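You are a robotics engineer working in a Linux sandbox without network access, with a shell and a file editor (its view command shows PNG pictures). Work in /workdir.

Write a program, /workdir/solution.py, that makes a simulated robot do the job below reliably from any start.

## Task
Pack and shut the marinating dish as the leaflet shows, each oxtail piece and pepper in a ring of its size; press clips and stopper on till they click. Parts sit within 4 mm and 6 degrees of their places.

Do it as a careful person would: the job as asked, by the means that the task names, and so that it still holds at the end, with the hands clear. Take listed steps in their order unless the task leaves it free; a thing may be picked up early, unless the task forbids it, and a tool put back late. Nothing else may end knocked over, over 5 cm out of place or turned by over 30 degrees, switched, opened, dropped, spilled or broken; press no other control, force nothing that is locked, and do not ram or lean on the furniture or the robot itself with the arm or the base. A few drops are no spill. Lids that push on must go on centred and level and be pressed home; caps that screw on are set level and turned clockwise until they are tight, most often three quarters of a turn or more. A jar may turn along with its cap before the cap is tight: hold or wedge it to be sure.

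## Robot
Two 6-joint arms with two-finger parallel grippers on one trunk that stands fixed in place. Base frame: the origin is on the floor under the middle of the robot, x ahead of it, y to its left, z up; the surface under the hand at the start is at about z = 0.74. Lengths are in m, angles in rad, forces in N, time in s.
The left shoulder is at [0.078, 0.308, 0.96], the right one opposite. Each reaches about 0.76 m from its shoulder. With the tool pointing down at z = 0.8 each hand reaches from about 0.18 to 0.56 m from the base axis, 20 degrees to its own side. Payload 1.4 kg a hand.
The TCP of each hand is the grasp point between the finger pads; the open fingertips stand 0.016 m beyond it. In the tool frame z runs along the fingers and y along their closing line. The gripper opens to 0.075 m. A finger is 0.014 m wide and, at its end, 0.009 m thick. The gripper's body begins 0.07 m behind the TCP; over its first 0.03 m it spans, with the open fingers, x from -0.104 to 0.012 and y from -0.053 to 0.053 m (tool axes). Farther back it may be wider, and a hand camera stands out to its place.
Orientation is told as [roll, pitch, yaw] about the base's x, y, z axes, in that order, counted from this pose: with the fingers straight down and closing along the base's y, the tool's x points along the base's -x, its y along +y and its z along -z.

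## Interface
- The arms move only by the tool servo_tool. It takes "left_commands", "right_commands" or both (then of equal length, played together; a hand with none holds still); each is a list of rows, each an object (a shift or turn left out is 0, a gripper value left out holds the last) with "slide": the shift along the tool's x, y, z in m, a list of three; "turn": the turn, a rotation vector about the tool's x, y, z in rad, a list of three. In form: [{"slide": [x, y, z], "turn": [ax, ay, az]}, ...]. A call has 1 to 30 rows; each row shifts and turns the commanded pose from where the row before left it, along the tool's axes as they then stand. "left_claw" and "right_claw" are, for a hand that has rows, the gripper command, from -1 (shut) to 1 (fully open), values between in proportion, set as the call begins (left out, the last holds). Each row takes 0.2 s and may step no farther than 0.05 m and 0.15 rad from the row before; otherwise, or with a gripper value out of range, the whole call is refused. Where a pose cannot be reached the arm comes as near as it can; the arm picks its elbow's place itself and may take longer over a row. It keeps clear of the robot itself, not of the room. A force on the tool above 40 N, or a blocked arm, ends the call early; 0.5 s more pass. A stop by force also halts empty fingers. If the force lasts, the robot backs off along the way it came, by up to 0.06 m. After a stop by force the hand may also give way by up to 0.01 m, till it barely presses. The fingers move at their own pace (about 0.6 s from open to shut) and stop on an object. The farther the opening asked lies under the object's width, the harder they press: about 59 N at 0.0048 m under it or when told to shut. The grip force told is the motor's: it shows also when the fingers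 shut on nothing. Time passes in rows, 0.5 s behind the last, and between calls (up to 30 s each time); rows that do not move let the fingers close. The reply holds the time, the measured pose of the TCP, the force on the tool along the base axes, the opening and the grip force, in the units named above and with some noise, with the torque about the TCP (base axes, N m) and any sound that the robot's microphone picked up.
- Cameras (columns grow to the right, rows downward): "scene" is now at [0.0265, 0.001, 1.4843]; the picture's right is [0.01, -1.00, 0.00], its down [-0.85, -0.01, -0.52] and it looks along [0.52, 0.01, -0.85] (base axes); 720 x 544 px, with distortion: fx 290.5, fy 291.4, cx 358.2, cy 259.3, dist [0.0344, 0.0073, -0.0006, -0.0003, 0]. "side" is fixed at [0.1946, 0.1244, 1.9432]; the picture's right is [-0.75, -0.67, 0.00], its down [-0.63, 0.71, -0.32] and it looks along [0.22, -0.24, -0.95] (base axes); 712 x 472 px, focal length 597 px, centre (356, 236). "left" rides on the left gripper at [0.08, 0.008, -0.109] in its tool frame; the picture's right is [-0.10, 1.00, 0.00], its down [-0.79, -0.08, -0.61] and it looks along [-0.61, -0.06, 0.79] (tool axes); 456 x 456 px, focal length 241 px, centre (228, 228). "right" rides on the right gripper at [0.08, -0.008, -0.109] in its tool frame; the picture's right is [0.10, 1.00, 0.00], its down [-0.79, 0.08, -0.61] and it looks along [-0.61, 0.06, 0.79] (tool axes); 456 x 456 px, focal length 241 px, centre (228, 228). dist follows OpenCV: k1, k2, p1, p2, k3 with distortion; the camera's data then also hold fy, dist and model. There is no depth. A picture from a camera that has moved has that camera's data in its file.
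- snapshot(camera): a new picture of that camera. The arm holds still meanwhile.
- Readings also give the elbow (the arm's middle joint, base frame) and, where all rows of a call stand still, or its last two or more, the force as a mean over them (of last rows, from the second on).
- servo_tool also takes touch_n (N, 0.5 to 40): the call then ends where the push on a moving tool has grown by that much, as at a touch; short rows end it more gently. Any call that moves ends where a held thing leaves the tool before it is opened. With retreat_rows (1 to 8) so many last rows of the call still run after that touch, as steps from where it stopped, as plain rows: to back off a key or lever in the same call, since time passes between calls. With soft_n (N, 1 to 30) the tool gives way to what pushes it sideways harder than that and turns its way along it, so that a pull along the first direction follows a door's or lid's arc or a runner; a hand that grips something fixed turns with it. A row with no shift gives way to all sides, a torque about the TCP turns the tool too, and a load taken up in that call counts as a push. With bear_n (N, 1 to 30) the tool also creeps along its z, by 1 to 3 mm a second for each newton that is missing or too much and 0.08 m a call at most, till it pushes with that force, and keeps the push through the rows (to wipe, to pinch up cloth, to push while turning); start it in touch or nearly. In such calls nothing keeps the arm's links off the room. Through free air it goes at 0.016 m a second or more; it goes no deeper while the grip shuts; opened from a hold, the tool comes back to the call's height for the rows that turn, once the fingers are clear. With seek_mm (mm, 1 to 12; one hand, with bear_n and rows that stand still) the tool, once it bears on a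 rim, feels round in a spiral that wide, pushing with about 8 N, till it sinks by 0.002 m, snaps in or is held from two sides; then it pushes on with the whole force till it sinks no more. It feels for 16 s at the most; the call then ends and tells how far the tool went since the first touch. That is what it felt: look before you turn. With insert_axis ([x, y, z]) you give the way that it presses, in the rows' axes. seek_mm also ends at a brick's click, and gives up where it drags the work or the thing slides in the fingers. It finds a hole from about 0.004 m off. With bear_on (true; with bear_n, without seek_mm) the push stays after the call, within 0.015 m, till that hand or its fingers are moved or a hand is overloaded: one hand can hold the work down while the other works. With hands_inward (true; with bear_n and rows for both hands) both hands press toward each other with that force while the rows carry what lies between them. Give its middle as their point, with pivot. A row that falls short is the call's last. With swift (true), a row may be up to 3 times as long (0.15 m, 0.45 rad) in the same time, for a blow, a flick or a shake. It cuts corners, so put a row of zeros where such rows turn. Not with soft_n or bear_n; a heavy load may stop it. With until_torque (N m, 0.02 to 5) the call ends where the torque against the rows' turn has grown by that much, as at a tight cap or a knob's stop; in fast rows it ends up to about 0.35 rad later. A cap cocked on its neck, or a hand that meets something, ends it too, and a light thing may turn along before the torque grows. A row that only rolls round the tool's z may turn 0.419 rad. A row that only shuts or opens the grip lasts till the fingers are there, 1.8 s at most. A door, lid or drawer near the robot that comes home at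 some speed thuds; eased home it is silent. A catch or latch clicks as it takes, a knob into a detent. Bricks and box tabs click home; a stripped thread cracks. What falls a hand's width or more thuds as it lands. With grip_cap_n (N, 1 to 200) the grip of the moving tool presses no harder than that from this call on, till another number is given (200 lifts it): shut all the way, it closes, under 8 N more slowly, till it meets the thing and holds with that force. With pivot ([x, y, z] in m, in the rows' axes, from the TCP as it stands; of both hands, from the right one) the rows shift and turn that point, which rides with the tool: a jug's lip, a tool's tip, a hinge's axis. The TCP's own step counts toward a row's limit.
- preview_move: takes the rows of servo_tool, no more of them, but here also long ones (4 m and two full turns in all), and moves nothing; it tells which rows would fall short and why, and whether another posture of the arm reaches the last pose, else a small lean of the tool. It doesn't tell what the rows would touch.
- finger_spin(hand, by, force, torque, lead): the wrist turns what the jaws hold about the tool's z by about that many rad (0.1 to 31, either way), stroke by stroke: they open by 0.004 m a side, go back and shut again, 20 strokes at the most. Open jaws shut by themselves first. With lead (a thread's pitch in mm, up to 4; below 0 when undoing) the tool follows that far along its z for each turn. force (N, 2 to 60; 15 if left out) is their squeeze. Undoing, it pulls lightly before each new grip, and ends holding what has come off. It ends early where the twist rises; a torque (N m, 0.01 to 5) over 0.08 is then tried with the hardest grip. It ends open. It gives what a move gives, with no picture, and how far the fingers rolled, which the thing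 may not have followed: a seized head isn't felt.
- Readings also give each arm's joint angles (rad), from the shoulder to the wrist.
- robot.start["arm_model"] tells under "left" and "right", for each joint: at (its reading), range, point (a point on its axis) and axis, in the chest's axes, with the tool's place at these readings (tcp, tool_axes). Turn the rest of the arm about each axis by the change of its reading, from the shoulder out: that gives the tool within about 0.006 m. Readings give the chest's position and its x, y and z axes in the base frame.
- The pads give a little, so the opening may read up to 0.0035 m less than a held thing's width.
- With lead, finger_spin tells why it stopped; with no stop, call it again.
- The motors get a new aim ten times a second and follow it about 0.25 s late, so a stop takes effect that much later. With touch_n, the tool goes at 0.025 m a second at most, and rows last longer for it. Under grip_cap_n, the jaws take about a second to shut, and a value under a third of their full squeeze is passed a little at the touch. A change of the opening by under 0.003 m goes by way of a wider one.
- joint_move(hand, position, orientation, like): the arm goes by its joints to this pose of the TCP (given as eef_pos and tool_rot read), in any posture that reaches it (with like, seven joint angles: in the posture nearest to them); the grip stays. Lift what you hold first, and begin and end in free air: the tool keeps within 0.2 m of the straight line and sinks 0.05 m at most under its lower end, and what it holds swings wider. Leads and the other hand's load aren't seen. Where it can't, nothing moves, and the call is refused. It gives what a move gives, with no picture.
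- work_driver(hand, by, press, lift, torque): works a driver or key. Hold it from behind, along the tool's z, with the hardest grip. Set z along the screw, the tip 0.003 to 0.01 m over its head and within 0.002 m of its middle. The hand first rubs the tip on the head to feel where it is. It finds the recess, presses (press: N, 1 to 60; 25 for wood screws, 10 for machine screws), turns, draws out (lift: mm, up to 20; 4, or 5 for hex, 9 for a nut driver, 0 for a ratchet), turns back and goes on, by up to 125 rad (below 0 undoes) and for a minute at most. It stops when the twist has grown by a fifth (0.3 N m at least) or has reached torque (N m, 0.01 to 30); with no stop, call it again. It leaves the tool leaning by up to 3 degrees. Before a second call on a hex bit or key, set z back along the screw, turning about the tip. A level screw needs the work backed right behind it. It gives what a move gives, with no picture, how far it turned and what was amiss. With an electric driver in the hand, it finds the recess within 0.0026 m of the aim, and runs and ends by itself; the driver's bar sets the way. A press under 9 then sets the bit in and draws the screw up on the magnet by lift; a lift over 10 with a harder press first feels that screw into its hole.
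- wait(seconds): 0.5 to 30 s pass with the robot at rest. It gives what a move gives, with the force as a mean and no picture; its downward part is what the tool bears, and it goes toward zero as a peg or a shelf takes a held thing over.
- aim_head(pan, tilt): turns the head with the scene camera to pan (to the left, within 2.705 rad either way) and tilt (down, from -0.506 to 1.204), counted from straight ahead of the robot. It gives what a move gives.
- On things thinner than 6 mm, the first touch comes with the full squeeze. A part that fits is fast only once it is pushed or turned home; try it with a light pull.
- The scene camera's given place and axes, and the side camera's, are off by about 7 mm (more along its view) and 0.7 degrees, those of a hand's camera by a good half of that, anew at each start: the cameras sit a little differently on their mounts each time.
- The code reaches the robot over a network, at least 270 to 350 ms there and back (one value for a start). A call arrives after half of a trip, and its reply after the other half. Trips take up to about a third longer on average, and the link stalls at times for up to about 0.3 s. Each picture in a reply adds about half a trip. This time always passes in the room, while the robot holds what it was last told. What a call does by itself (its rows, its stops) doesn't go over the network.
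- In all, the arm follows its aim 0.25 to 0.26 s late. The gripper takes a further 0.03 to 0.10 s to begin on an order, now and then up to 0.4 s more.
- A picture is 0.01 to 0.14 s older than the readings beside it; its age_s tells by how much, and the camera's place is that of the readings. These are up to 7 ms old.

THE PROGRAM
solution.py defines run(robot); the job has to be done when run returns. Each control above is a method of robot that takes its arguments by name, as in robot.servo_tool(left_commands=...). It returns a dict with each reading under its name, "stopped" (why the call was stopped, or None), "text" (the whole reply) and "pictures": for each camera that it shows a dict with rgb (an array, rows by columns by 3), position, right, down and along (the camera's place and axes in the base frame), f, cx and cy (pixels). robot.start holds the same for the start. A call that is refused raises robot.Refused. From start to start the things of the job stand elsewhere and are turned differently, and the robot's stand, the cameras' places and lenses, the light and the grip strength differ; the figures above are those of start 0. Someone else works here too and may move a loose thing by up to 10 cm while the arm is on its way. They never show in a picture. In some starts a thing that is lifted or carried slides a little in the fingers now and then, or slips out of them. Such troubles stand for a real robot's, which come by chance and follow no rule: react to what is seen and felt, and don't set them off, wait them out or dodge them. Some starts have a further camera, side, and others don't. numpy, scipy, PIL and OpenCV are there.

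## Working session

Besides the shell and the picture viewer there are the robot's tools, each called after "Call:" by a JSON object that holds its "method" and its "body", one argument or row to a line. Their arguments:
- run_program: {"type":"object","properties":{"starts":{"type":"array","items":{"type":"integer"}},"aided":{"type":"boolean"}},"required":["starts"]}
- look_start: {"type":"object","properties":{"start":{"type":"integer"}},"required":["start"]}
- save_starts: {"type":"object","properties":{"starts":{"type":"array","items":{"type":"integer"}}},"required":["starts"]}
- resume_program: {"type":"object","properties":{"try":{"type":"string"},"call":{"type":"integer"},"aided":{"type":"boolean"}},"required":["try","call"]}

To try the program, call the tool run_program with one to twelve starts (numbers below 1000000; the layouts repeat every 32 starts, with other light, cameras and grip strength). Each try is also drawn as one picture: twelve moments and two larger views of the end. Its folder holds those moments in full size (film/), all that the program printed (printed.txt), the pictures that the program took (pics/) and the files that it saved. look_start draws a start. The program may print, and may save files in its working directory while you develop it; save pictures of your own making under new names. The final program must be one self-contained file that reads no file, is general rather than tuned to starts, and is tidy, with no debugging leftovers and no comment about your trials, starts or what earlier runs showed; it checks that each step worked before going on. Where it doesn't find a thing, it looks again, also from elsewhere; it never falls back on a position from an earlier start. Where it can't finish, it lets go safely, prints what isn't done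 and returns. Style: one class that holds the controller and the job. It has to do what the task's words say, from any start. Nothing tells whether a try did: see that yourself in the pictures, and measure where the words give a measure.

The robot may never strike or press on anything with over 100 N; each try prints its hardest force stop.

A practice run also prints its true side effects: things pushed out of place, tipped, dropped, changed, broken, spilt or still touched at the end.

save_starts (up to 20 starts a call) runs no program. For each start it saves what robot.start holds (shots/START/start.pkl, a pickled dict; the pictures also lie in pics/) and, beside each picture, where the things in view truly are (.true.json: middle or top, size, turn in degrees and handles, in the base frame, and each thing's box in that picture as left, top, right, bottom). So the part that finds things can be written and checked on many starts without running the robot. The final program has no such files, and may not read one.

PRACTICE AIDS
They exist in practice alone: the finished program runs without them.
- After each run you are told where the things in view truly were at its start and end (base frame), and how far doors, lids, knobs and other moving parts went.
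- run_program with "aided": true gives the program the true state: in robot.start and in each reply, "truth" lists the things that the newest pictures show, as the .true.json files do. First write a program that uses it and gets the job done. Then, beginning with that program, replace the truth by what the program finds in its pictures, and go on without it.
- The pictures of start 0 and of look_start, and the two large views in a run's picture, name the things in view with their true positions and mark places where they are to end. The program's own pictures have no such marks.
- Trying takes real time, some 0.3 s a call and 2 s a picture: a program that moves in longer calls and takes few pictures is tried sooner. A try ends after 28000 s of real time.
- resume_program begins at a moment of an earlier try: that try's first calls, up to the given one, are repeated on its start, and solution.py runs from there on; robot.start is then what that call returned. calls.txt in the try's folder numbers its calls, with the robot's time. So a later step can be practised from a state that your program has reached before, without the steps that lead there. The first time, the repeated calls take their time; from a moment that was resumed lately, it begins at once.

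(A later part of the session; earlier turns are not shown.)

```bash
cd /workdir/runs; echo 150; grep -n "SETBACK" 040_start150/notes.txt | head -3; grep -A28 -m1 "PLAN lid" 040_start150/notes.txt | cut -c1-200; echo 131; grep -A16 -m1 "PLAN stopper" 040_start131/notes.txt | cut -c1-200
```

```text
150
504:541 1467s SETBACK the right hand was stopped on its way
509:548 1487s SETBACK the lid is not where it was seen
514:554 1506s SETBACK the lid is not where it was seen
531 1441s PLAN lid [510.6 -526.8 740.0] right seat [449.9 -204.9 792.0] cost 0.6 w40 face 60 tilt 0 spin 180   cpu 0.0
533 1448s    locate dish  sup 0.91 c0.83 seen 0.85 h0 moved [1.2 -0.4 -0.6 -0.4 0.1 0.2] err[-4.6 -3.8 -0.6 0.2]
535 1454s    locate lid  sup 0.93 c0.92 seen 0.77 h0 moved [1.4 0.0 0.9 0.4 -0.2 0.1] err[-5.8 -6.7 0.8 0.1]
536 1457s   lower [36.0] at [1.0 0.2 38.1] F[-0.2 0.4 -0.3] M[-0.2 -0.1] lag[2.3 -2.8 -5.0]
538 1461s   lower [13.0 0.0] at [0.4 -0.3 1.0] F[0.7 -0.4 0.8] M[-0.2 0.2] lag[1.9 -2.3 -5.3]
539 1463s  take True gap 39.1
541 1467s   !!  stopped in row 7 (right hand): the held thing left the tool; the commanded pose is now the measured one
541 1467s SETBACK the right hand was stopped on its way
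544 1474s survey 17 dish[-4.6 -3.8 -0.0 0.2] lid clip[-7.0 -4.5 0.0 -6.9] clip[-6.8 -3.5 0.0 3.5] clip[-5.3 -3.8 0.0 1.0] clip[-11.2 -3.1 0.0 -3.6] stop[-6.9 -4.0 0.0 35.0]
544 1474s PLAN lid [428.3 -98.5 796.0] right seat [450.4 -203.8 792.0] cost 0.2 w40 face 225 tilt 0 spin 0   cpu 0.0
546 1484s    locate lid NONE sup 0.09 c0.05 seen 0.62 h0 moved [6.9 13.5 -2.3 -0.1 0.0 4.6] 
548 1487s    locate lid NONE sup 0.13 c0.08 seen 0.60 h0 moved [12.4 -35.3 1.3 -0.2 -0.2 -0.1] 
548 1487s SETBACK the lid is not where it was seen
550 1495s survey 17 dish[-4.6 -3.8 -0.0 0.2] lid clip[-7.0 -4.5 0.0 -6.9] clip[-6.8 -3.5 0.0 3.5] clip[-5.3 -3.8 0.0 1.0] clip[-11.2 -3.1 0.0 -3.6] stop[-6.9 -4.0 0.0 35.0]
550 1495s PLAN lid [429.4 -97.6 796.0] right seat [450.4 -203.8 792.0] cost 0.2 w40 face 15 tilt 0 spin 180   cpu 0.0
552 1503s    locate lid NONE sup 0.15 c0.14 seen 0.51 h0 moved [-19.0 13.3 -0.2 0.1 -0.1 -2.7] 
554 1506s    locate lid NONE sup 0.23 c0.12 seen 0.63 h0 moved [-13.6 -35.7 -1.4 0.2 -1.0 -3.3] 
554 1506s SETBACK the lid is not where it was seen
556 1513s survey 17 dish[-4.6 -3.8 -0.0 0.2] lid clip[-7.0 -4.5 0.0 -6.9] clip[-6.8 -3.5 0.0 3.5] clip[-5.3 -3.8 0.0 1.0] clip[-11.2 -3.1 0.0 -3.6] stop[-6.9 -4.0 0.0 35.0]
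556 1513s PLAN lid [429.5 -97.8 796.0] right seat [450.4 -203.8 792.0] cost 0.4 w40 face 270 tilt 0 spin 0   cpu 0.0
559 1525s    locate lid NONE sup 0.09 c0.06 seen 0.88 h0 moved [-2.2 -32.1 1.7 -0.1 -0.1 1.9] 
561 1528s    locate lid NONE sup 0.10 c0.07 seen 0.64 h0 moved [-15.0 29.4 -3.3 -0.2 0.7 -6.1] 
561 1528s SETBACK the lid is not where it was seen
564 1539s survey 17 dish[-4.6 -3.8 -0.0 0.2] lid clip[-7.0 -4.5 0.0 -6.9] clip[-6.8 -3.5 0.0 3.5] clip[-5.3 -3.8 0.0 1.0] clip[-11.2 -3.1 0.0 -3.6] stop[-6.9 -4.0 0.0 35.0]
564 1539s PLAN lid [429.3 -98.2 796.0] right seat [450.4 -203.8 792.0] cost 0.4 w40 face 105 tilt 0 spin 180   cpu 0.0
566 1548s    locate lid NONE sup 0.08 c0.05 seen 0.86 h0 moved [-11.7 -2.9 -1.9 -0.4 0.3 5.8] 
568 1551s    locate lid NONE sup 0.08 c0.05 seen 0.64 h0 moved [18.8 -3.1 0.3 -0.1 0.2 0.8] 
568 1551s SETBACK the lid is not where it was seen
570 1558s survey 17 dish[-4.6 -3.8 -0.0 0.2] lid clip[-7.0 -4.5 0.0 -6.9] clip[-6.8 -3.5 0.0 3.5] clip[-5.3 -3.8 0.0 1.0] clip[-11.2 -3.1 0.0 -3.6] stop[-6.9 -4.0 0.0 35.0]
131
812 2126s PLAN stopper [568.8 -13.4 740.0] right REST [372.0 -404.0 740.0] cost 15.7 w22 face 180 tilt 30 spin 105   cpu 1.6
814 2135s    locate stopper NONE sup 0.22 c0.18 seen 0.98 h0 moved [-1.2 0.3 -0.0 -0.0 0.0 -0.0] err[-13.9 -4.7 -0.0 2.2]
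816 2138s    locate stopper NONE sup 0.26 c0.19 seen 0.98 h0 moved [-1.2 0.4 -0.0 -0.0 0.0 -0.0] err[-13.9 -4.8 -0.0 2.2]
816 2138s SETBACK the stopper is not where it was seen
819 2147s survey 17 dish[-12.5 -8.0 0.0 -1.0] stop[-62.9 -7.1 64.0 10.1]
820 2147s survey 17 dish[-12.5 -8.0 0.0 -1.0] stop[-62.9 -7.1 64.0 10.1]
820 2147s PLAN stopper [521.1 -16.1 804.0] right REST [372.0 -404.0 740.0] cost 5.8 w22 face 210 tilt 30 spin 75   cpu 2.2
822 2158s    locate stopper NONE sup 0.14 c0.28 seen 0.98 h0 moved [-1.4 26.1 0.0 -0.0 0.0 -0.0] err[-57.8 -32.7 64.0 10.1]
824 2161s    locate stopper NONE sup 0.23 c0.30 seen 0.98 h0 moved [-0.5 26.3 -0.0 -0.0 0.0 0.0] err[-58.6 -33.0 64.0 10.1]
824 2161s SETBACK the stopper is not where it was seen
826 2168s survey 17 dish[-12.5 -8.0 0.0 -1.0] stop[-62.6 -7.2 64.0 17.1]
827 2168s survey 17 dish[-12.5 -8.0 0.0 -1.0] stop[-62.6 -7.2 64.0 17.1]
827 2168s PLAN stopper [521.4 -16.2 804.0] right REST [372.0 -372.0 740.0] cost 5.5 w22 face 75 tilt -22 spin 180   cpu 1.9
829 2178s    locate stopper NONE sup 0.36 c0.39 seen 0.72 h0 moved [-29.3 -1.0 0.0 0.0 -0.0 -0.0] err[-34.7 1.4 64.0 17.1]
831 2181s    locate stopper NONE sup 0.42 c0.52 seen 0.67 h0 moved [-35.4 1.4 -0.0 0.0 0.0 -0.0] err[-28.1 0.7 64.0 17.1]
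831 2181s SETBACK the stopper is not where it was seen
833 2188s survey 17 dish[-12.5 -8.0 0.0 -1.0] stop[-62.6 -7.2 64.0 15.7]
```

```bash
cd /workdir/runs; grep -A45 -m1 "SLIDE" 040_start140/notes.txt | cut -c1-200; cat ../dev/sv.py
```

```text
494 1236s PLAN lid [312.4 -264.2 792.0] right seat [311.9 -264.4 792.0] cost 14.0 w40 face 150 tilt 0 spin 180  SLIDE[-65.0 -37.5 0.0 0.0 0.0 0.0] cpu 24.9
496 1268s    locate lid  sup 0.90 c0.83 seen 0.46 h0 moved [-0.3 0.5 -0.4 -0.4 -0.1 0.1] err[7.9 -13.0 -1.4 -0.7]
497 1270s   lower [36.0] at [1.0 0.8 37.4] F[0.6 0.3 -0.3] M[0.2 0.0] lag[-1.1 -0.8 -0.9]
499 1275s   lower [13.0 0.0] at [-0.1 0.4 -0.0] F[0.2 0.5 0.5] M[-0.1 0.1] lag[-1.1 -1.0 -0.6]
500 1276s  take True gap 38.6
501 1278s   !! pop, pop 
501 1278s   lead [314.3 -265.6 825.5] F[-2.5 3.0 0.9] M[0.5 2.2] lag[10.0 -13.7 2.9]
502 1280s   !! pop 
502 1280s   lead [315.5 -266.3 825.7] F[-1.8 6.6 2.0] M[-0.7 3.3] lag[15.0 -21.3 4.5]
503 1282s   lead [316.9 -269.1 825.8] F[-2.7 6.9 1.4] M[1.2 2.0] lag[19.0 -25.4 6.4]
504 1284s   lead [318.3 -271.8 825.8] F[-4.1 7.1 -0.1] M[0.9 1.3] lag[19.5 -25.3 6.5]
505 1285s   lead [319.7 -274.7 825.8] F[-3.8 6.8 2.1] M[0.6 2.6] lag[20.0 -25.2 6.8]
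506 1287s   lead [321.6 -278.5 825.8] F[-3.5 5.1 0.2] M[2.1 1.9] lag[20.1 -24.2 7.0]
507 1289s   lead [322.6 -280.5 826.2] F[-4.2 6.3 1.4] M[1.6 2.1] lag[21.8 -26.0 6.8]
508 1290s   lead [323.8 -283.1 826.0] F[-3.6 5.9 -1.4] M[1.9 1.8] lag[21.9 -25.4 7.1]
509 1292s   lead [325.1 -285.8 826.3] F[-4.9 7.4 0.8] M[0.8 1.6] lag[22.5 -25.3 7.0]
510 1294s   lead [326.5 -287.5 826.1] F[-4.2 6.2 0.1] M[1.0 1.8] lag[23.1 -26.2 7.4]
511 1296s   lead [327.4 -289.8 826.1] F[-5.2 6.2 0.7] M[1.1 1.7] lag[23.2 -25.8 7.4]
512 1298s   lead [328.2 -291.7 826.2] F[-5.1 7.7 0.9] M[0.7 1.9] lag[24.2 -26.2 7.5]
513 1299s   lead [329.5 -293.3 825.7] F[-5.5 7.2 1.4] M[0.5 2.3] lag[24.3 -26.5 8.2]
514 1301s   lead [332.5 -300.2 826.5] F[-4.3 6.9 1.5] M[3.3 3.2] lag[27.7 -27.3 10.2]
515 1303s   lead [335.7 -305.8 826.7] F[-5.0 5.9 0.6] M[2.8 2.1] lag[30.5 -28.5 10.8]
516 1305s   lead [338.9 -312.5 827.1] F[-4.6 6.4 1.9] M[2.1 2.0] lag[31.5 -27.6 10.9]
517 1307s   lead [343.3 -319.0 827.3] F[-5.3 5.6 0.4] M[2.4 2.1] lag[33.8 -27.6 11.7]
518 1309s   lead [347.0 -325.7 827.3] F[-5.4 6.8 0.2] M[2.1 2.2] lag[33.9 -28.3 12.0]
521 1315s  CONFIRM lid True 
523 1320s    locate lid  sup 0.83 c0.80 seen 0.58 h0 moved [-2.9 -0.3 0.1 -0.3 -0.2 2.8] err[7.5 -12.6 -0.9 -0.7]
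523 1320s  PRESS clip 0
527 1332s   lower [16.0 7.0] at [-0.5 -0.6 6.6] F[0.5 0.6 1.2] M[0.3 -0.2] lag[-2.1 -1.2 -1.7]
528 1334s   lower [-3.0] at [-0.5 -0.8 2.4] F[-0.8 -0.6 4.0] M[0.3 0.5] lag[-1.8 -0.6 -7.2]
529 1336s   !! snap 
529 1336s   lead [385.8 -463.7 826.2] F[-1.0 0.4 5.2] M[-0.3 0.0] lag[-9.3 0.9 -12.8]
530 1338s   push (6, 0) at [-0.5 -1.2 2.0] [0.0 -0.4 0.1] F[-0.3 -0.7 1.7] M[-0.1 0.1] lag[-2.7 -1.8 -2.5]
533 1345s    locate lid  sup 0.69 c0.64 seen 0.64 h0 moved [-0.4 -0.3 -0.0 -0.4 -0.2 0.2] err[7.3 -13.2 -1.0 -0.5]
533 1345s  PRESS clip 1
537 1358s   lower [16.0 7.0] at [-0.3 0.0 7.1] F[-0.2 -0.4 0.7] M[-0.2 -0.2] lag[-1.7 -1.7 0.0]
538 1360s   !! snap 
538 1360s   lower [-3.0] at [0.2 0.1 0.6] F[-0.8 0.2 5.1] M[0.1 0.3] lag[-1.9 -1.7 -3.6]
541 1366s    locate lid  sup 0.73 c0.73 seen 0.69 h0 moved [-0.5 0.3 0.6 0.2 0.2 -0.1] err[7.5 -11.6 -0.4 -0.6]
541 1366s  PRESS clip 2
545 1379s   lower [16.0 7.0] at [-0.1 0.8 7.3] F[0.5 0.2 0.5] M[-0.1 0.4] lag[-1.5 -1.4 -1.1]
546 1381s   lower [-3.0] at [-0.0 0.8 1.1] F[0.2 0.2 3.8] M[-0.2 0.6] lag[-1.3 -2.5 -5.2]
547 1383s   !! snap 
547 1383s   lead [379.5 -181.4 824.6] F[0.2 0.6 6.0] M[-0.7 0.6] lag[-9.1 -3.0 -10.8]
548 1384s   push (6, 0) at [-0.3 0.8 0.3] [0.1 0.0 -0.1] F[0.6 1.0 2.4] M[0.6 0.6] lag[-1.8 -1.6 -1.8]
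552 1395s survey 17 dish[8.5 -12.6 -0.0 -0.4] clip[4.1 -10.2 0.0 2.9] stop[9.9 -12.7 0.0 -33.3]
# sv.py RUN:k,k RUN:k ... : show logged hand pictures with what was fitted
from dv import *
ims=[]
for a in sys.argv[1:]:
    run,ks=a.split(':');L=load(run);V=views(run,L)
    for k in map(int,ks.split(',')):
        k=max(i for i in range(k+1) if L[i][2].get('pictures'))
        ims.append(draw(V[k],V[k].items,2,label=f'{run[-2:]}:{k}')[:580] if k in V else cv2.resize(list(L[k][2]['pictures'].values())[0]['rgb'][110:400,130:586],None,fx=2,fy=2,interpolation=cv2.INTER_CUBIC))
    del L,V
save(grid(ims,min(len(ims),2)))
```

```bash
cd /workdir/dev; PYTHONPATH=.:$PYTHONPATH python sv.py 040_start150:544,546 040_start131:814,819; sed -n '/552 1395s/,$p' ../runs/040_start140/notes.txt | head -20 | cut -c1-200
```

```text
552 1395s survey 17 dish[8.5 -12.6 -0.0 -0.4] clip[4.1 -10.2 0.0 2.9] stop[9.9 -12.7 0.0 -33.3]
552 1395s SETBACK no hand can bring the clip to its place
553 1395s survey 17 dish[8.5 -12.6 -0.0 -0.4] clip[4.1 -10.2 0.0 2.9] stop[9.9 -12.7 0.0 -33.3]
554 1395s survey 17 dish[8.5 -12.6 -0.0 -0.4] clip[4.1 -10.2 0.0 2.9] stop[9.9 -12.7 0.0 -33.3]
554 1395s SETBACK no hand can bring the clip to its place
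555 1395s survey 17 dish[8.5 -12.6 -0.0 -0.4] clip[4.1 -10.2 0.0 2.9] stop[9.9 -12.7 0.0 -33.3]
556 1395s survey 17 dish[8.5 -12.6 -0.0 -0.4] clip[4.1 -10.2 0.0 2.9] stop[9.9 -12.7 0.0 -33.3]
556 1395s SETBACK no hand can bring the clip to its place
557 1395s survey 17 dish[8.5 -12.6 -0.0 -0.4] clip[4.1 -10.2 0.0 2.9] stop[9.9 -12.7 0.0 -33.3]
558 1395s survey 17 dish[8.5 -12.6 -0.0 -0.4] clip[4.1 -10.2 0.0 2.9] stop[9.9 -12.7 0.0 -33.3]
558 1395s SETBACK no hand can bring the clip to its place
559 1395s survey 17 dish[8.5 -12.6 -0.0 -0.4] clip[4.1 -10.2 0.0 2.9] stop[9.9 -12.7 0.0 -33.3]
560 1395s survey 17 dish[8.5 -12.6 -0.0 -0.4] clip[4.1 -10.2 0.0 2.9] stop[9.9 -12.7 0.0 -33.3]
560 1395s SETBACK no hand can bring the clip to its place
561 1395s survey 17 dish[8.5 -12.6 -0.0 -0.4] clip[4.1 -10.2 0.0 2.9] stop[9.9 -12.7 0.0 -33.3]
562 1395s survey 17 dish[8.5 -12.6 -0.0 -0.4] clip[4.1 -10.2 0.0 2.9] stop[9.9 -12.7 0.0 -33.3]
562 1395s SETBACK no hand can bring the clip to its place
563 1395s survey 17 dish[8.5 -12.6 -0.0 -0.4] clip[4.1 -10.2 0.0 2.9] stop[9.9 -12.7 0.0 -33.3]
564 1395s survey 17 dish[8.5 -12.6 -0.0 -0.4] clip[4.1 -10.2 0.0 2.9] stop[9.9 -12.7 0.0 -33.3]
564 1395s SETBACK no hand can bring the clip to its place
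```

View /workdir/dev/img/m.png

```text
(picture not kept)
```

```bash
cd /workdir/dev; cat src/b_vision.py
```

```text
# ---------------------------------------------------------------- the parts (sizes in mm, origin under the middle)

def box(x, y, half_x, half_y, low, high):
    return np.array([(x + a * half_x, y + b * half_y, z) for a in (1, -1) for b in (1, -1) for z in (low, high)]) * MM


def lathe(*profile, x=0.0, y=0.0, stretch=1.0):
    """The corners of a round solid from (radius, height) pairs; stretch makes it longer along y."""
    t = np.arange(28) * 2 * math.pi / 28
    return np.vstack([np.c_[x + r * np.cos(t), y + stretch * r * np.sin(t), np.full(28, z)] for r, z in profile]) * MM


def crown(radii, heights, top, inset, corners=range(12)):
    """The corners of a flat, uneven solid from the radius and height of its rim at every 30 degrees."""
    t, r, z = np.array([np.arange(12) * 30 * DEG, radii, heights])[:, list(corners)]
    return np.vstack([np.c_[r * np.cos(t), r * np.sin(t), z],
                      np.c_[(r - inset) * np.cos(t), (r - inset) * np.sin(t), np.full(len(t), top)]]) * MM


def fourfold(x, y):
    return [(a * x, b * y) for a in (1, -1) for b in (1, -1)]


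@dataclass(eq=False)
class Grip:
    turns: tuple            # ways in which the hand may face, in 24ths of a turn from the part's x
    width: float
    height: float
    cost: float = 0.0
    spare: float = 8        # how much wider the jaws must be as they come down
    skew: float = 0.0       # a turn and a roll of the hand that the part follows as the jaws shut
    roll: float = 0.0
    locks: bool = False     # held by its corners, the part does not follow the turn
    beyond: float = 0.0     # how far past the part's middle the fingers are
    plain: "Grip" = None    # for a makeshift, the grip that it ends in

    def tool(self, facing, tilt, shut=False):
        """The tool's pose in the frame of the part."""
        askew = turn(2, self.skew * self.locks) if shut else turn(2, self.skew) @ turn(0, self.roll)
        return turn(2, facing) @ shift(self.beyond * MM, 0, self.height * MM) @ askew @ turn(1, -tilt) @ DOWN @ shift(z=-PINCH)


def with_makeshifts(grip, length, skews, rolls=(), offsets=()):
    """A grip on a block of that length, and askew ones that serve to bring the part out of a tight or far place."""
    return (grip,) + tuple(
        replace(grip, cost=grip.cost + 1 + 6 * (skew / max(skews)) ** 2 + abs(roll) / 3 + beyond / 2,
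                spare=8 + grip.width * (math.cos(skew * DEG) - 1) + length * abs(math.sin(skew * DEG)) + 0.15 * abs(roll),
                skew=skew * DEG, roll=roll * DEG, locks=grip.width > length, beyond=beyond, plain=grip)
        for skew in (0, *skews, *np.negative(skews)) for roll in (0, *rolls) for beyond in (0, *offsets)
        if (skew or roll or beyond) and not (roll and beyond))


@dataclass(eq=False)
class Kind:
    name: str
    layers: list            # (colour, least step of that colour at an edge, convex solids that show it)
    bulk: list              # (x, y, half x, half y, low, high, corner radius) of the room it takes
    patch: tuple = None     # (colour, its height, its length, its width) as seen from above
    grips: tuple = ()
    turns: tuple = (0, 12)  # turns that leave it as well placed, in 24ths
    swing: float = 6 * DEG  # how far its heading may be off in the head's picture
    force: float = 200.0
    holes: np.ndarray = None


ANY = tuple(range(24))
ALONG = (23, 0, 1, 11, 12, 13)
FLOOR, RIM, PLATE, LID_UNDER, LID_TOP, KNOB_TOP = 6, 60, 7, 8, 12, 34
PEPPER_RINGS, SMALL_RINGS, LARGE_RINGS = [(36, 0), (-36, 0)], [(0, 44), (0, -44)], fourfold(76, 38)
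TABS = fourfold(139.5, 38)

DISH = Kind(
    "dish",
    [("glass", 0.06, [np.vstack([lathe((7, 1.5), (7, RIM), x=x, y=y) for x, y in fourfold(118, 75)])]
      + [box(x, y, 15, 13.5, 54, RIM) for x, y in fourfold(138, 38)])],
    [(a * 124, 0, 3, 82, 0, RIM, 0) for a in (1, -1)] + [(0, a * 81, 125, 3, 0, RIM, 0) for a in (1, -1)]
    + [(x, y, 14, 14, 0, RIM, 0) for x, y in TABS])
RACK = Kind(
    "rack",
    [("teal", 0.12, [box(0, 0, 117.5, 74.5, PLATE - 3, PLATE), box(0, 0, 12, 5, PLATE, 42)]
      + [lathe((radius, PLATE), (radius, PLATE + 8), x=x, y=y)
         for radius, rings in ((28, SMALL_RINGS), (34.5, LARGE_RINGS)) for x, y in rings])],
    [(0, 0, 117.5, 74.5, 0, PLATE + 8, 0), (0, 0, 12, 5, 0, 42, 0)], ("teal", PLATE, 237, 152),
    with_makeshifts(Grip((0, 12), 10, 31), 24, (15, 30)) + with_makeshifts(Grip((6, 18), 24, 31, 0.3), 10, (15, 30))
    + (Grip((0, 12), 10, 37, 1.5),),
    holes=np.array([(x + r * math.cos(k * 60 * DEG), y + r * math.sin(k * 60 * DEG), PLATE - 0.2)
                    for x, y in SMALL_RINGS + LARGE_RINGS for k, r in enumerate([13] * 6 + [0])]
                   + [(x, y, PLATE - 0.2) for x, y in PEPPER_RINGS]) * MM)
RING_WALLS = ("shade", 0.12, [lathe((radius, PLATE - 0.5), (radius - 0.6, PLATE + 4.5), x=x, y=y) for radius, rings
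                              in ((17.3, PEPPER_RINGS), (27.4, SMALL_RINGS), (33.7, LARGE_RINGS)) for x, y in rings])
LID = Kind(
    "lid",
    [("teal", 0.10, [lathe((20, LID_TOP), (20, KNOB_TOP))]
      + [box(x + a * 11, y, 1.5, 11.5, LID_TOP, LID_TOP + 3) for x, y in TABS for a in (1, -1)]),
     ("teal", 0.04, [box(a * 117.5, 0, 2, 68, 1, LID_UNDER) for a in (1, -1)]
      + [box(0, a * 74.5, 111, 2, 1, LID_UNDER) for a in (1, -1)]),
     ("glass", 0.03, [box(0, 0, 125, 82, LID_UNDER, LID_TOP)]
      + [box(x, y, 15, 14, LID_UNDER, LID_TOP) for x, y in fourfold(138, 38)])],
    [(0, 0, 125, 82, 0, LID_TOP, 0), (0, 0, 20, 20, 0, KNOB_TOP, 20)] + [(x, y, 14, 14, 0, 15, 0) for x, y in TABS],
    ("teal", 23, 52, 40), (Grip(ANY, 40, 24),))
TRAY = Kind(
    "tray", [("glass", 0.08, [np.vstack([lathe((4, 0), (15, 12), (15, 14), x=x, y=y) for x, y in fourfold(104, 61)])])],
    [(a * 115, 0, 4, 76, 0, 17, 0) for a in (1, -1)] + [(0, a * 72, 119, 4, 0, 17, 0) for a in (1, -1)],
    ("white", 10, 238, 152))
PEPPER = Kind(
    "pepper", [("orange", 0.15, [lathe((8, 0), (12.5, 9), (15, 21), (12, 27), (6, 29))])],
    [(0, 0, 15.5, 15.5, 0, 32, 15.5)], ("orange", 16, 33, 28), (Grip(ANY, 31, 19),), ANY, 0.0, 20)
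SMALL = Kind(
    "small oxtail",
    [("curry", 0.1, [crown((18.0, 19.2, 19.8, 14.9, 14.0, 15.1, 19.9, 18.5, 22.3, 17.9, 18.4, 20.4),
                           (29, 29.5, 33.5, 31.5, 28, 29.5, 29.5, 35, 31.5, 28.5, 32.5, 34.5), 35.4, 4.7)])],
    [(0, 0, 21.5, 19.5, 0, 35, 18)], ("curry", 32, 38, 34),
    (Grip(ANY, 43, 25), Grip(ANY, 43, 25, 0.4, beyond=-3)), ANY, 15 * DEG, 25)
LARGE = Kind(
    "large oxtail",
    [("curry", 0.1, [crown((24.6, 25.3, 20.5, 21.6, 23.4, 24.0, 26.6, 26.3, 16.2, 17.4, 23.9, 25.4),
                           (32, 28.5, 29.5, 30, 32.5, 31, 31.5, 32, 33, 34, 32.5, 33.5), 33.3, 1.9, half)
                     for half in (range(9), (8, 9, 10, 11, 0, 2))])],
    [(0, 0, 28, 23.5, 0, 35, 23)], ("curry", 32, 52, 41),
    (Grip(ALONG, 48, 25), Grip(ANY, 55, 25, 0.7)), ANY, 15 * DEG, 25)
CLIP = Kind(
    "clip", [("blue", 0.2, [box(0, 0, 18.2, 7.1, 16.3, 22.8)] + [box(a * 16.8, 0, 1.4, 7.1, 0.8, 22.8) for a in (1, -1)])],
    [(0, 0, 18.5, 8, 0, 23, 0)], ("blue", 16, 41, 21),
    with_makeshifts(Grip((6, 18), 37, 17), 16, (12, 21, 29), (-12, 12))
    + with_makeshifts(Grip((0, 12), 16, 17, 0.5), 37, (13, 26, 40), (-12, 12), (7,)),
    swing=24 * DEG)
STOPPER = Kind(
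    "stopper", [("red", 0.15, [lathe((11, 12.5), (11, 25)), lathe((5.5, 0), (5.5, 12.5))])],
    [(0, 0, 11, 11, 0, 25, 11)], ("red", 18, 26, 21), (Grip(ANY, 22, 22),), ANY, 0.0)
FLAT = (DISH, RACK, LID, TRAY)
OXTAIL = (SMALL, LARGE)
FOOD = (PEPPER,) + OXTAIL
CLICKING = (CLIP, STOPPER)

# The leaflet's steps in order: the part, the part that takes it, its seats on that, and how deep it sinks into them.
STEPS = [(RACK, DISH, [shift(z=FLOOR * MM)], (RIM - FLOOR) * MM)]
STEPS += [(kind, RACK, [shift(x * MM, y * MM, PLATE * MM) for x, y in rings], (RIM - FLOOR - PLATE) * MM)
          for kind, rings in zip(FOOD, (PEPPER_RINGS, SMALL_RINGS, LARGE_RINGS))]
STEPS += [(LID, DISH, [shift(z=(RIM - LID_UNDER) * MM)], LID_UNDER * MM),
          (CLIP, LID, [upright(x * MM, y * MM, -6 * MM, 90 * DEG) for x, y in TABS], 16 * MM),
          (STOPPER, LID, [shift(z=21.5 * MM)], 12.5 * MM)]
RINGS = [seat for kind, _, seats, _ in STEPS if kind in FOOD for seat in seats]
COUNT = {DISH: 1, TRAY: 1, **{kind: len(seats) for kind, _, seats, _ in STEPS}}


# ---------------------------------------------------------------- pictures

CELL = 0.002
NEAREST = 0.03
CHART = np.dstack(np.meshgrid(np.arange(0.1, 1.0, CELL), np.arange(-0.9, 0.9, CELL), 0.0))


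class View:
    """A picture without distortion, the pose of its camera, and the pixels that the hand hides."""

    def __init__(self, picture, camera):
        self.camera, self.focal = camera, picture["f"]
        self.rgb = picture["rgb"]
        self.centre = np.array([picture["cx"], picture["cy"]]) - 0.5
        if "dist" in picture:
            lens = np.array([[self.focal, 0, self.centre[0]], [0, picture["fy"], self.centre[1]], [0, 0, 1]])
            ideal = lens.copy()
            ideal[1, 1] = self.focal
            self.rgb = cv2.undistort(self.rgb, lens, np.asarray(picture["dist"]), None, ideal)
        self.smooth = cv2.GaussianBlur(self.rgb.astype(np.float32), (0, 0), 0.6) + 6
        self.hues = np.moveaxis(3 * self.smooth / self.smooth.sum(-1, keepdims=True), -1, 0)
        self.hidden = np.ones(self.rgb.shape[:2], np.uint8)
        self.hidden[3:-3, 3:-3] = 0
        self.maps = {}

    def local(self, points):
        return (points - self.camera[:3, 3]) @ self.camera[:3, :3]

    def pixels(self, points):
        local = self.local(points)
        return local[..., :2] / np.maximum(local[..., 2:], 0.005) * self.focal + self.centre

    def on_level(self, pixels, height):
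        pixels = np.asarray(pixels, float)
        rays = np.dstack([(np.atleast_2d(pixels)[None] - self.centre) / self.focal, [[1.0] * len(np.atleast_2d(pixels))]])
        rays = rays[0] @ self.camera[:3, :3].T
        points = self.camera[:3, 3] + rays * (height - self.camera[2, 3]) / np.minimum(rays[:, 2:], -0.02)
        return points.reshape(pixels.shape[:-1] + (3,))

    def hide(self, points):
        """Mark the pixels that the hull of these points covers."""
        hull = cv2.convexHull(np.clip(self.pixels(points), -4000, 4000).astype(np.int32))
        cv2.fillConvexPoly(self.hidden, hull, 1)
        cv2.polylines(self.hidden, [hull], True, 1, 3)

    def shows(self, pixels):
        col, row = (np.clip(np.rint(pixels[..., k]), 0, self.hidden.shape[1 - k] - 1).astype(int) for k in (0, 1))
        return self.hidden[row, col] == 0

    def colour(self, name):
        """How much of that colour each pixel has, whatever its brightness."""
        if name not in self.maps:
            r, g, b = self.hues
            self.maps[name] = {"teal": (g + b) / 2 - r, "glass": np.minimum(b - r, 0.1), "blue": np.maximum(b - g, 0),
                               "red": r - 2 * g + b, "orange": np.maximum(r - 1.5 * g, 0), "curry": g - b,
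                               "shade": -np.log(self.smooth[..., 1])}[name]
        return self.maps[name]

    def chart(self, name, height):
        """From above, the cells of CHART at that height which have that colour and no other."""
        r, g, b = self.hues
        wood = np.median(self.smooth[(r - b > 0.45) & (g > b)], 0)
        grey = np.minimum(0.55 - np.abs(r - b) / (3 * (wood[0] - wood[2]) / wood.sum()), 0.25 - np.abs(r - g))
        tests = {"teal": (g - r - 0.3, b - r - 0.25, 0.2 + g - b), "blue": (b - g - 0.24,),
                 "red": (r - 2 * g + b - 0.65, 0.22 + b - g), "orange": (r - 1.5 * g - 0.28, g - b - 0.22),
                 "curry": (g - b - 0.46, np.maximum(r - g - 0.2, self.smooth[..., 0] / 250 - 1), 0.45 + 1.5 * g - r),
                 "grey": (grey,),
                 "white": (grey, self.smooth[..., 2] / wood[2] - 1.5),
                 "wood": (-grey, 0.62 + b - g, g - b - 0.1, 0.75 + g - r, r - g, self.smooth[..., 0] / wood[0] - 0.45)}
        pixels = self.pixels(CHART + (0, 0, height))
        return ((sample(np.minimum.reduce(tests[name]), pixels) > 0) & self.shows(pixels)).astype(np.uint8)

    def holes(self):
        """The middles of the small spots that are not teal and have teal all round."""
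        if "holes" not in self.maps:
            teal = self.smooth[..., 1:].mean(-1) - self.smooth[..., 0]
            around = cv2.morphologyEx(teal, cv2.MORPH_CLOSE, cv2.getStructuringElement(cv2.MORPH_ELLIPSE, (19, 19)))
            depth = (around - teal) / np.maximum(around, 15) * (around > 15)
            _, labels, stats, _ = cv2.connectedComponentsWithStats((depth > 0.38).astype(np.uint8))
            spots = []
            for label, (x, y, w, h, area) in enumerate(stats):
                inside = min(x, y) > 0 and x + w < depth.shape[1] and y + h < depth.shape[0]
                if label and 4 <= area <= 260 and max(w, h) <= 20 and area >= 0.5 * w * h and inside:
                    window = np.s_[y - 1:y + h + 1, x - 1:x + w + 1]
                    near = cv2.dilate((labels[window] == label).astype(np.uint8), np.ones((3, 3)))
                    m = cv2.moments(np.clip((depth[window] - 0.15) / 0.45, 0, 1) * near)
                    if depth[window].max() > 0.6:
                        spots.append((x - 1 + m["m10"] / m["m00"], y - 1 + m["m01"] / m["m00"]))
            self.maps["holes"] = np.array(spots).reshape(-1, 2)
        return self.maps["holes"]


def sample(image, pixels):
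    flat = pixels.reshape(-1, pixels.shape[-2], 2).astype(np.float32)
    return cv2.remap(image, flat, None, cv2.INTER_LINEAR, borderMode=cv2.BORDER_REPLICATE).reshape(pixels.shape[:-1])


def patches(kind, view, foot):
    """Where patches lie that could be this part, standing at that height: (how unlike, size, pose), best first."""
    colour, height, length, width = kind.patch
    cells = view.chart(colour, foot + height * MM)
    disc = cv2.getStructuringElement(cv2.MORPH_ELLIPSE, (9, 9) if colour in ("teal", "white") else (3, 3))
    cells = cv2.morphologyEx(cells, cv2.MORPH_CLOSE, np.ones((3, 3)))
    cv2.drawContours(cells, cv2.findContours(cells, cv2.RETR_EXTERNAL, cv2.CHAIN_APPROX_SIMPLE)[0], -1, 1, cv2.FILLED)
    found = []
    for contour in cv2.findContours(cv2.morphologyEx(cells, cv2.MORPH_OPEN, disc), cv2.RETR_EXTERNAL, cv2.CHAIN_APPROX_SIMPLE)[0]:
        m = cv2.moments(cv2.convexHull(contour))
        if m["m00"] > 4:
            spread, axes = np.linalg.eigh(np.array([[m["mu20"], m["mu11"]], [m["mu11"], m["mu02"]]]) / m["m00"])
            sides = np.sqrt(spread[::-1]) * (3.5 if length > 100 else 4) * CELL + CELL
            unlike = np.linalg.norm(np.log(sides / (length * MM, width * MM)))
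            x, y = CHART[0, 0, :2] + np.array([m["m10"], m["m01"]]) / m["m00"] * CELL
            found.append((unlike, math.sqrt(sides.prod()), upright(x, y, foot, math.atan2(axes[1, 1], axes[0, 1]))))
    return sorted(found, key=lambda entry: entry[0])


def table_edge(view, dish):
    """The x of the table's near edge: before the dish, the picture turns from floor to brighter and redder wood."""
    cells = CHART[np.abs(CHART[:, 0, 1] - dish[1, 3] - 0.1) < 0.4][:, CHART[0, :, 0] < max(dish[0, 3] - 0.08, 0.12)]
    woody = sample(3 * np.log(view.smooth[..., 0]) - 2 * np.log(view.smooth[..., 2]), view.pixels(cells + (0, 0, TABLE)))
    return cells[0, np.median(woody[:, 4:] - woody[:, :-4], 0).argmax() + 2, 0]


def leaflet_feet(view):
    """The middles of the lower edges of the leaflets: long edges with the table before them and paper behind."""
    grey = view.chart("grey", TABLE).astype(np.float32)

    def band(near, far):
        return cv2.blur(np.roll(grey, -round((near + far) / 2 / CELL), 1), (round((far - near) / CELL), round(0.42 / CELL)))

    score = np.minimum(band(0.002, 0.014) - band(-0.014, -0.002), 1.4 * band(0.18, 0.24)) * (CHART[..., 0] > 0.45)
    feet = []
    while score.max() > 0.55:
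        foot = CHART[np.unravel_index(score.argmax(), score.shape)] + (0, 0, TABLE)
        score[np.abs(CHART[..., 1] - foot[1]) < 0.4] = 0
        feet.append(foot)
    return feet


def outline(solids, pose, view, spacing=2.5):
    """Points on the outline of these solids: in the part's frame, as pixels, and the way out of the outline."""
    found, hulls = [], []
    for solid in solids:
        depth = view.local(apply(pose, solid))[:, 2]
        if depth.max() <= NEAREST:
            continue
        if depth.min() <= NEAREST:          # cut off what lies behind the camera
            a, b = (k.ravel() for k in np.meshgrid(np.flatnonzero(depth > NEAREST), np.flatnonzero(depth <= NEAREST)))
            cut = solid[a] + (solid[b] - solid[a]) * ((depth[a] - NEAREST) / (depth[a] - depth[b]))[:, None]
            solid = np.vstack([solid[depth > NEAREST], cut])
            depth = view.local(apply(pose, solid))[:, 2]
        corners = view.pixels(apply(pose, solid))
        a = cv2.convexHull(corners.astype(np.float32), returnPoints=False)[:, 0]
        b = np.roll(a, -1)
        along = corners[b] - corners[a]
        length = np.linalg.norm(along, axis=1) + 1e-9
        normal = np.c_[along[:, 1], -along[:, 0]] / length[:, None]
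        ends = np.r_[0, np.cumsum(length)]
        at = np.arange(spacing / 2, ends[-1], spacing)
        edge = np.searchsorted(ends, at) - 1
        t = ((at - ends[edge]) / length[edge])[:, None]
        w = t * depth[a[edge], None] / (t * depth[a[edge], None] + (1 - t) * depth[b[edge], None])
        found.append(np.c_[solid[a[edge]] * (1 - w) + solid[b[edge]] * w, corners[a[edge]] + along[edge] * t,
                           normal[edge], np.full(len(at), len(hulls))])
        hulls.append((normal, (corners[a] * normal).sum(1)))
    found = np.vstack(found + [np.zeros((0, 8))])
    found = found[(np.abs(found[:, 3:5] - view.centre) < 1.5 * view.centre).all(1)]
    for index, (normal, offset) in enumerate(hulls):
        outside = ((found[:, 3:5] + 1.5 * found[:, 5:7]) @ normal.T - offset).max(1) > 0
        found = found[outside | (found[:, 7] == index)]
    return found[:, :3], found[:, 3:5], found[:, 5:7]


def edges(image, pixels, normals, reach):
    """Along each normal, where the colour falls off most steeply, and by how much."""
    t = np.arange(-reach - 1, reach + 1.01, 0.5)
    profile = sample(image, pixels[:, None] + normals[:, None] * t[:, None])
    fall, t, rows = profile[:, :-4] - profile[:, 4:], t[2:-2], np.arange(len(pixels))
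    peak = (fall[:, 1:-1] >= fall[:, :-2]) & (fall[:, 1:-1] > fall[:, 2:])
    best = 1 + (peak * fall[:, 1:-1] * np.exp(-0.5 * (t[1:-1] / reach) ** 2)).argmax(1)
    before, top, after = fall[rows, best - 1], fall[rows, best], fall[rows, best + 1]
    fine = np.clip(0.5 * (before - after) / np.minimum(before - 2 * top + after, -1e-6), -1, 1)
    return t[best] + 0.5 * fine, top * peak[rows, best - 1]


def search(kind, view, guess, span, yaws, pitch):
    """The shift (up to span, in steps of pitch) and turn of the guess whose outline the picture bears out best."""
    ticks = np.arange(-round(span / pitch), round(span / pitch) + 1) * pitch
    shifts = np.array([(x, y, 0.0) for x in ticks for y in ticks])
    blur = max(1.0, 0.5 * pitch * view.focal / np.linalg.norm(guess[:3, 3] - view.camera[:3, 3]))
    total, seen = np.zeros((2, len(yaws), len(shifts)))
    for colour, least, solids in kind.layers:
        image = cv2.GaussianBlur(view.colour(colour), (0, 0), 0.7 * blur)
        for k, yaw in enumerate(yaws):
            pose = guess @ turn(2, yaw)
            points, pixels, normals = outline(solids, pose, view)
            every = len(points) // 110 + 1
            points, normals = apply(pose, points[::every]), normals[::every] * 1.3 * blur
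            for first in range(0, len(shifts) if len(points) > 1 else 0, 4000):
                part = np.s_[first:first + 4000]
                pixels = view.pixels(points + shifts[part, None])
                length = np.minimum(np.linalg.norm(np.gradient(pixels, axis=1), axis=-1), 4 * every) * view.shows(pixels)
                fall = sample(image, pixels - normals) - sample(image, pixels + normals)
                total[k, part] += (np.tanh(fall / (2.5 * least)) * length).sum(1)
                seen[k, part] += length.sum(1)
    if kind.holes is not None and len(view.holes()):
        spots = np.ones(view.hidden.shape, np.uint8)
        spots[tuple(np.rint(view.holes()).astype(int).T[::-1])] = 0
        spots = np.exp(-0.5 * (cv2.distanceTransform(spots, cv2.DIST_L2, 3) / blur) ** 2)
        for k, yaw in enumerate(yaws):
            total[k] += 10 * sample(spots, view.pixels(apply(guess @ turn(2, yaw), kind.holes) + shifts[:, None])).sum(1)
    score = total / (0.6 * seen + 0.4 * seen.max() + 1)
    k, best = np.unravel_index(score.argmax(), score.shape)
    return shift(*shifts[best]) @ guess @ turn(2, yaws[k])


@dataclass
class Sight:
    pose: np.ndarray
    weight: np.ndarray      # what the picture alone tells of the pose: the inverse of its covariance
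    support: float          # the share of the outline in view that has an edge on it
    seen: float             # the share of the outline that is in view
    holes: int
    contrast: float         # how well the colour falls off across the outline, from -1 to 1

    def is_clear(self, kind, spread):
        blur = np.sqrt(np.diag(np.linalg.inv(self.weight + np.diag(np.power(spread, -2.0))))[:2]).max()
        least_seen, most_blur = (0.08, 0.003) if kind in FLAT else (0.5, 0.002)
        return (self.support > 0.45 or self.holes > 9) and self.seen > least_seen and blur < most_blur


def fit(kind, view, guess, spread, reaches=(8, 5, 3, 2), start=None):
    """Fit the pose to the picture; spread is how far the guess may be off, along and about its axes."""
    prior = np.zeros((7, 7))
    prior[:6, :6] = np.diag(np.asarray(spread) ** -2.0) if np.ndim(spread) == 1 else np.linalg.inv(spread)
    prior[6, 6] = 0.5 ** -2                 # the seventh unknown: how many pixels blur adds to every outline
    pose, fat = guess if start is None else start, 0.0
    for reach in reaches:
        marks, in_view, in_all, contrast = [np.zeros((0, 8))], 0, 1, 0.0
        for colour, least, solids in kind.layers:
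            points, pixels, normals = outline(solids, pose, view)
            shown = view.shows(pixels) & view.shows(pixels + 2 * normals) & view.shows(pixels - 2 * normals)
            in_view, in_all = in_view + shown.sum(), in_all + len(shown)
            if shown.any():
                points, pixels, normals = points[shown], pixels[shown], normals[shown]
                offset, fall = edges(view.colour(colour), pixels, normals, reach)
                inside, outside = sample(view.colour(colour), np.array([pixels - 1.5 * normals, pixels + 1.5 * normals]))
                contrast += np.tanh((inside - outside) / (2.5 * least)).sum()
                pixels = pixels + normals * offset[:, None]
                marks.append(np.c_[points, pixels, normals, np.ones(len(points))][(fall > least) & view.shows(pixels)])
        if kind.holes is not None and reach <= 5 and len(view.holes()):
            gaps = np.linalg.norm(view.holes()[:, None] - view.pixels(apply(pose, kind.holes)), axis=2)
            close = gaps.min(1) < min(reach, 3.5)
            for axis in np.eye(2) * 4:
                marks.append(np.c_[kind.holes[gaps.argmin(1)], view.holes(), np.tile([*axis, 0], (len(gaps), 1))][close])
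        points, pixels, normals, is_edge = np.split(np.vstack(marks), [3, 5, 7], axis=1)
        for _ in range(4):
            local = view.local(apply(pose, points))
            miss = ((view.pixels(apply(pose, points)) - pixels) * normals).sum(1) + fat * is_edge[:, 0]
            pull = np.c_[normals, -(normals * local[:, :2]).sum(1) / local[:, 2]] * view.focal / local[:, 2:]
            pull = pull @ view.camera[:3, :3].T @ pose[:3, :3]
            slope = np.c_[pull, np.cross(points, pull), is_edge]
            trust = 0.5 / (1 + (miss / np.linalg.norm(normals, axis=1) / (0.35 * reach)) ** 2)
            weight = slope.T @ (slope * trust[:, None])
            change = -np.linalg.solve(weight + prior, slope.T @ (trust * miss) + prior @ np.r_[between(guess, pose), fat])
            pose, fat = pose @ step(change), fat + change[6]
    weight = weight[:6, :6] - np.outer(weight[:6, 6], weight[6, :6]) / (weight[6, 6] + prior[6, 6])
    good = np.abs(miss) < 0.75 * reach * np.linalg.norm(normals, axis=1)
    on_edge = is_edge[:, 0] > 0
    return Sight(pose, weight, (good & on_edge).sum() / max(in_view, 12), in_view / in_all, (good & ~on_edge).sum() // 2,
                 contrast / max(in_view, 12))


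def fingertips(pictures):
    """The pixels of the two open fingertips, from pictures with different backgrounds."""
    stack = np.stack([cv2.GaussianBlur(rgb[150:270].astype(np.float32), (0, 0), 0.7) for rgb in pictures])
    vivid = cv2.resize(np.median(2 * stack.max(-1) - stack.min(-1), 0), None, fx=4, fy=4, interpolation=cv2.INTER_CUBIC)
    tips = []
    for left in (100, 234):
        half = vivid[:, 4 * left:4 * (left + 122)]
        dark, bright = np.percentile(half[320:], 15), np.median(half[80:240])
        labels = cv2.connectedComponents((half < 0.55 * dark + 0.45 * bright).astype(np.uint8))[1]
        rows, cols = np.nonzero(labels == 1 + np.bincount(labels[400:].ravel(), minlength=2)[1:].argmax())
        if not len(rows):
            return None
        tips.append((left + (cols[rows < rows.min() + 14].mean() - 1.5) / 4, 150 + (rows.min() - 2) / 4))
    return np.array(tips)
```

```bash
cd /workdir/dev; cat b5.py | head -30; ls ../runs/040_start140/states | sort -n | tail -5; ls ../runs/040_start150/states | sort -n | tail -12
```

```text
from dv import *
import sol,os
G=vars(sol);exec(open('wrap.py').read(),G);load_state=G['load_state']
def state(run,k):
    d=rundir(run);n=max(int(f[:-4]) for f in os.listdir(d+'/states') if int(f[:-4])<k)
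    s=object.__new__(DishPacker);load_state(s,open(f'{d}/states/{n}.pkl','rb').read());return s
def looks(s,mode):
    dish,rack=s.one(DISH),s.one(RACK);parts=[]
    if 'r' in mode: parts+=[(rack,[RING_WALLS])]
    if 'g' in mode: parts+=[(dish,DISH.layers)]
    if 'f' in mode: parts+=[(f,[(c,l*float(mode[-3:]),S) for c,l,S in f.kind.layers]) for f in s.all(*FOOD)]
    layers={}
    for part,shown in parts:
        place=np.linalg.solve(dish.pose,part.pose)
        for c,l,S in shown: layers.setdefault((c,l if c!='glass' else .05),[]).extend(apply(place,x) for x in S)
    return replace(DISH,layers=[(*k,v) for k,v in layers.items()])
if __name__=='__main__':
  for run in sys.argv[1:]:
    L=load(run);V=views(run,L)
    for k,v in V.items():
        names=[a.name for a,_ in v.items]
        if 'lid' in names and 'dish' in names:
            s=state(run,k);lid=dict((a.name,b) for a,b in v.items)['lid'];dish=s.one(DISH)
            if apart(lid,dish.pose)>.04: continue
            T={kindof(t):tpose(t) for t in v.truth if kindof(t) in (LID,DISH)}
            if len(T)<2: continue
            def rel(D,P):
                if abs(wrap(heading(D)-heading(dish.pose)))>2: D=D@turn(2,math.pi)
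                return apply(np.linalg.inv(D),P[:3,3])/MM
            tl=next(t for t in v.truth if kindof(t) is LID);TL=T[LID].copy();TL[2,3]=tl['centre'][2]-.017
559.pkl
561.pkl
563.pkl
565.pkl
567.pkl
415.pkl
447.pkl
473.pkl
501.pkl
525.pkl
527.pkl
544.pkl
550.pkl
556.pkl
564.pkl
570.pkl
576.pkl
```

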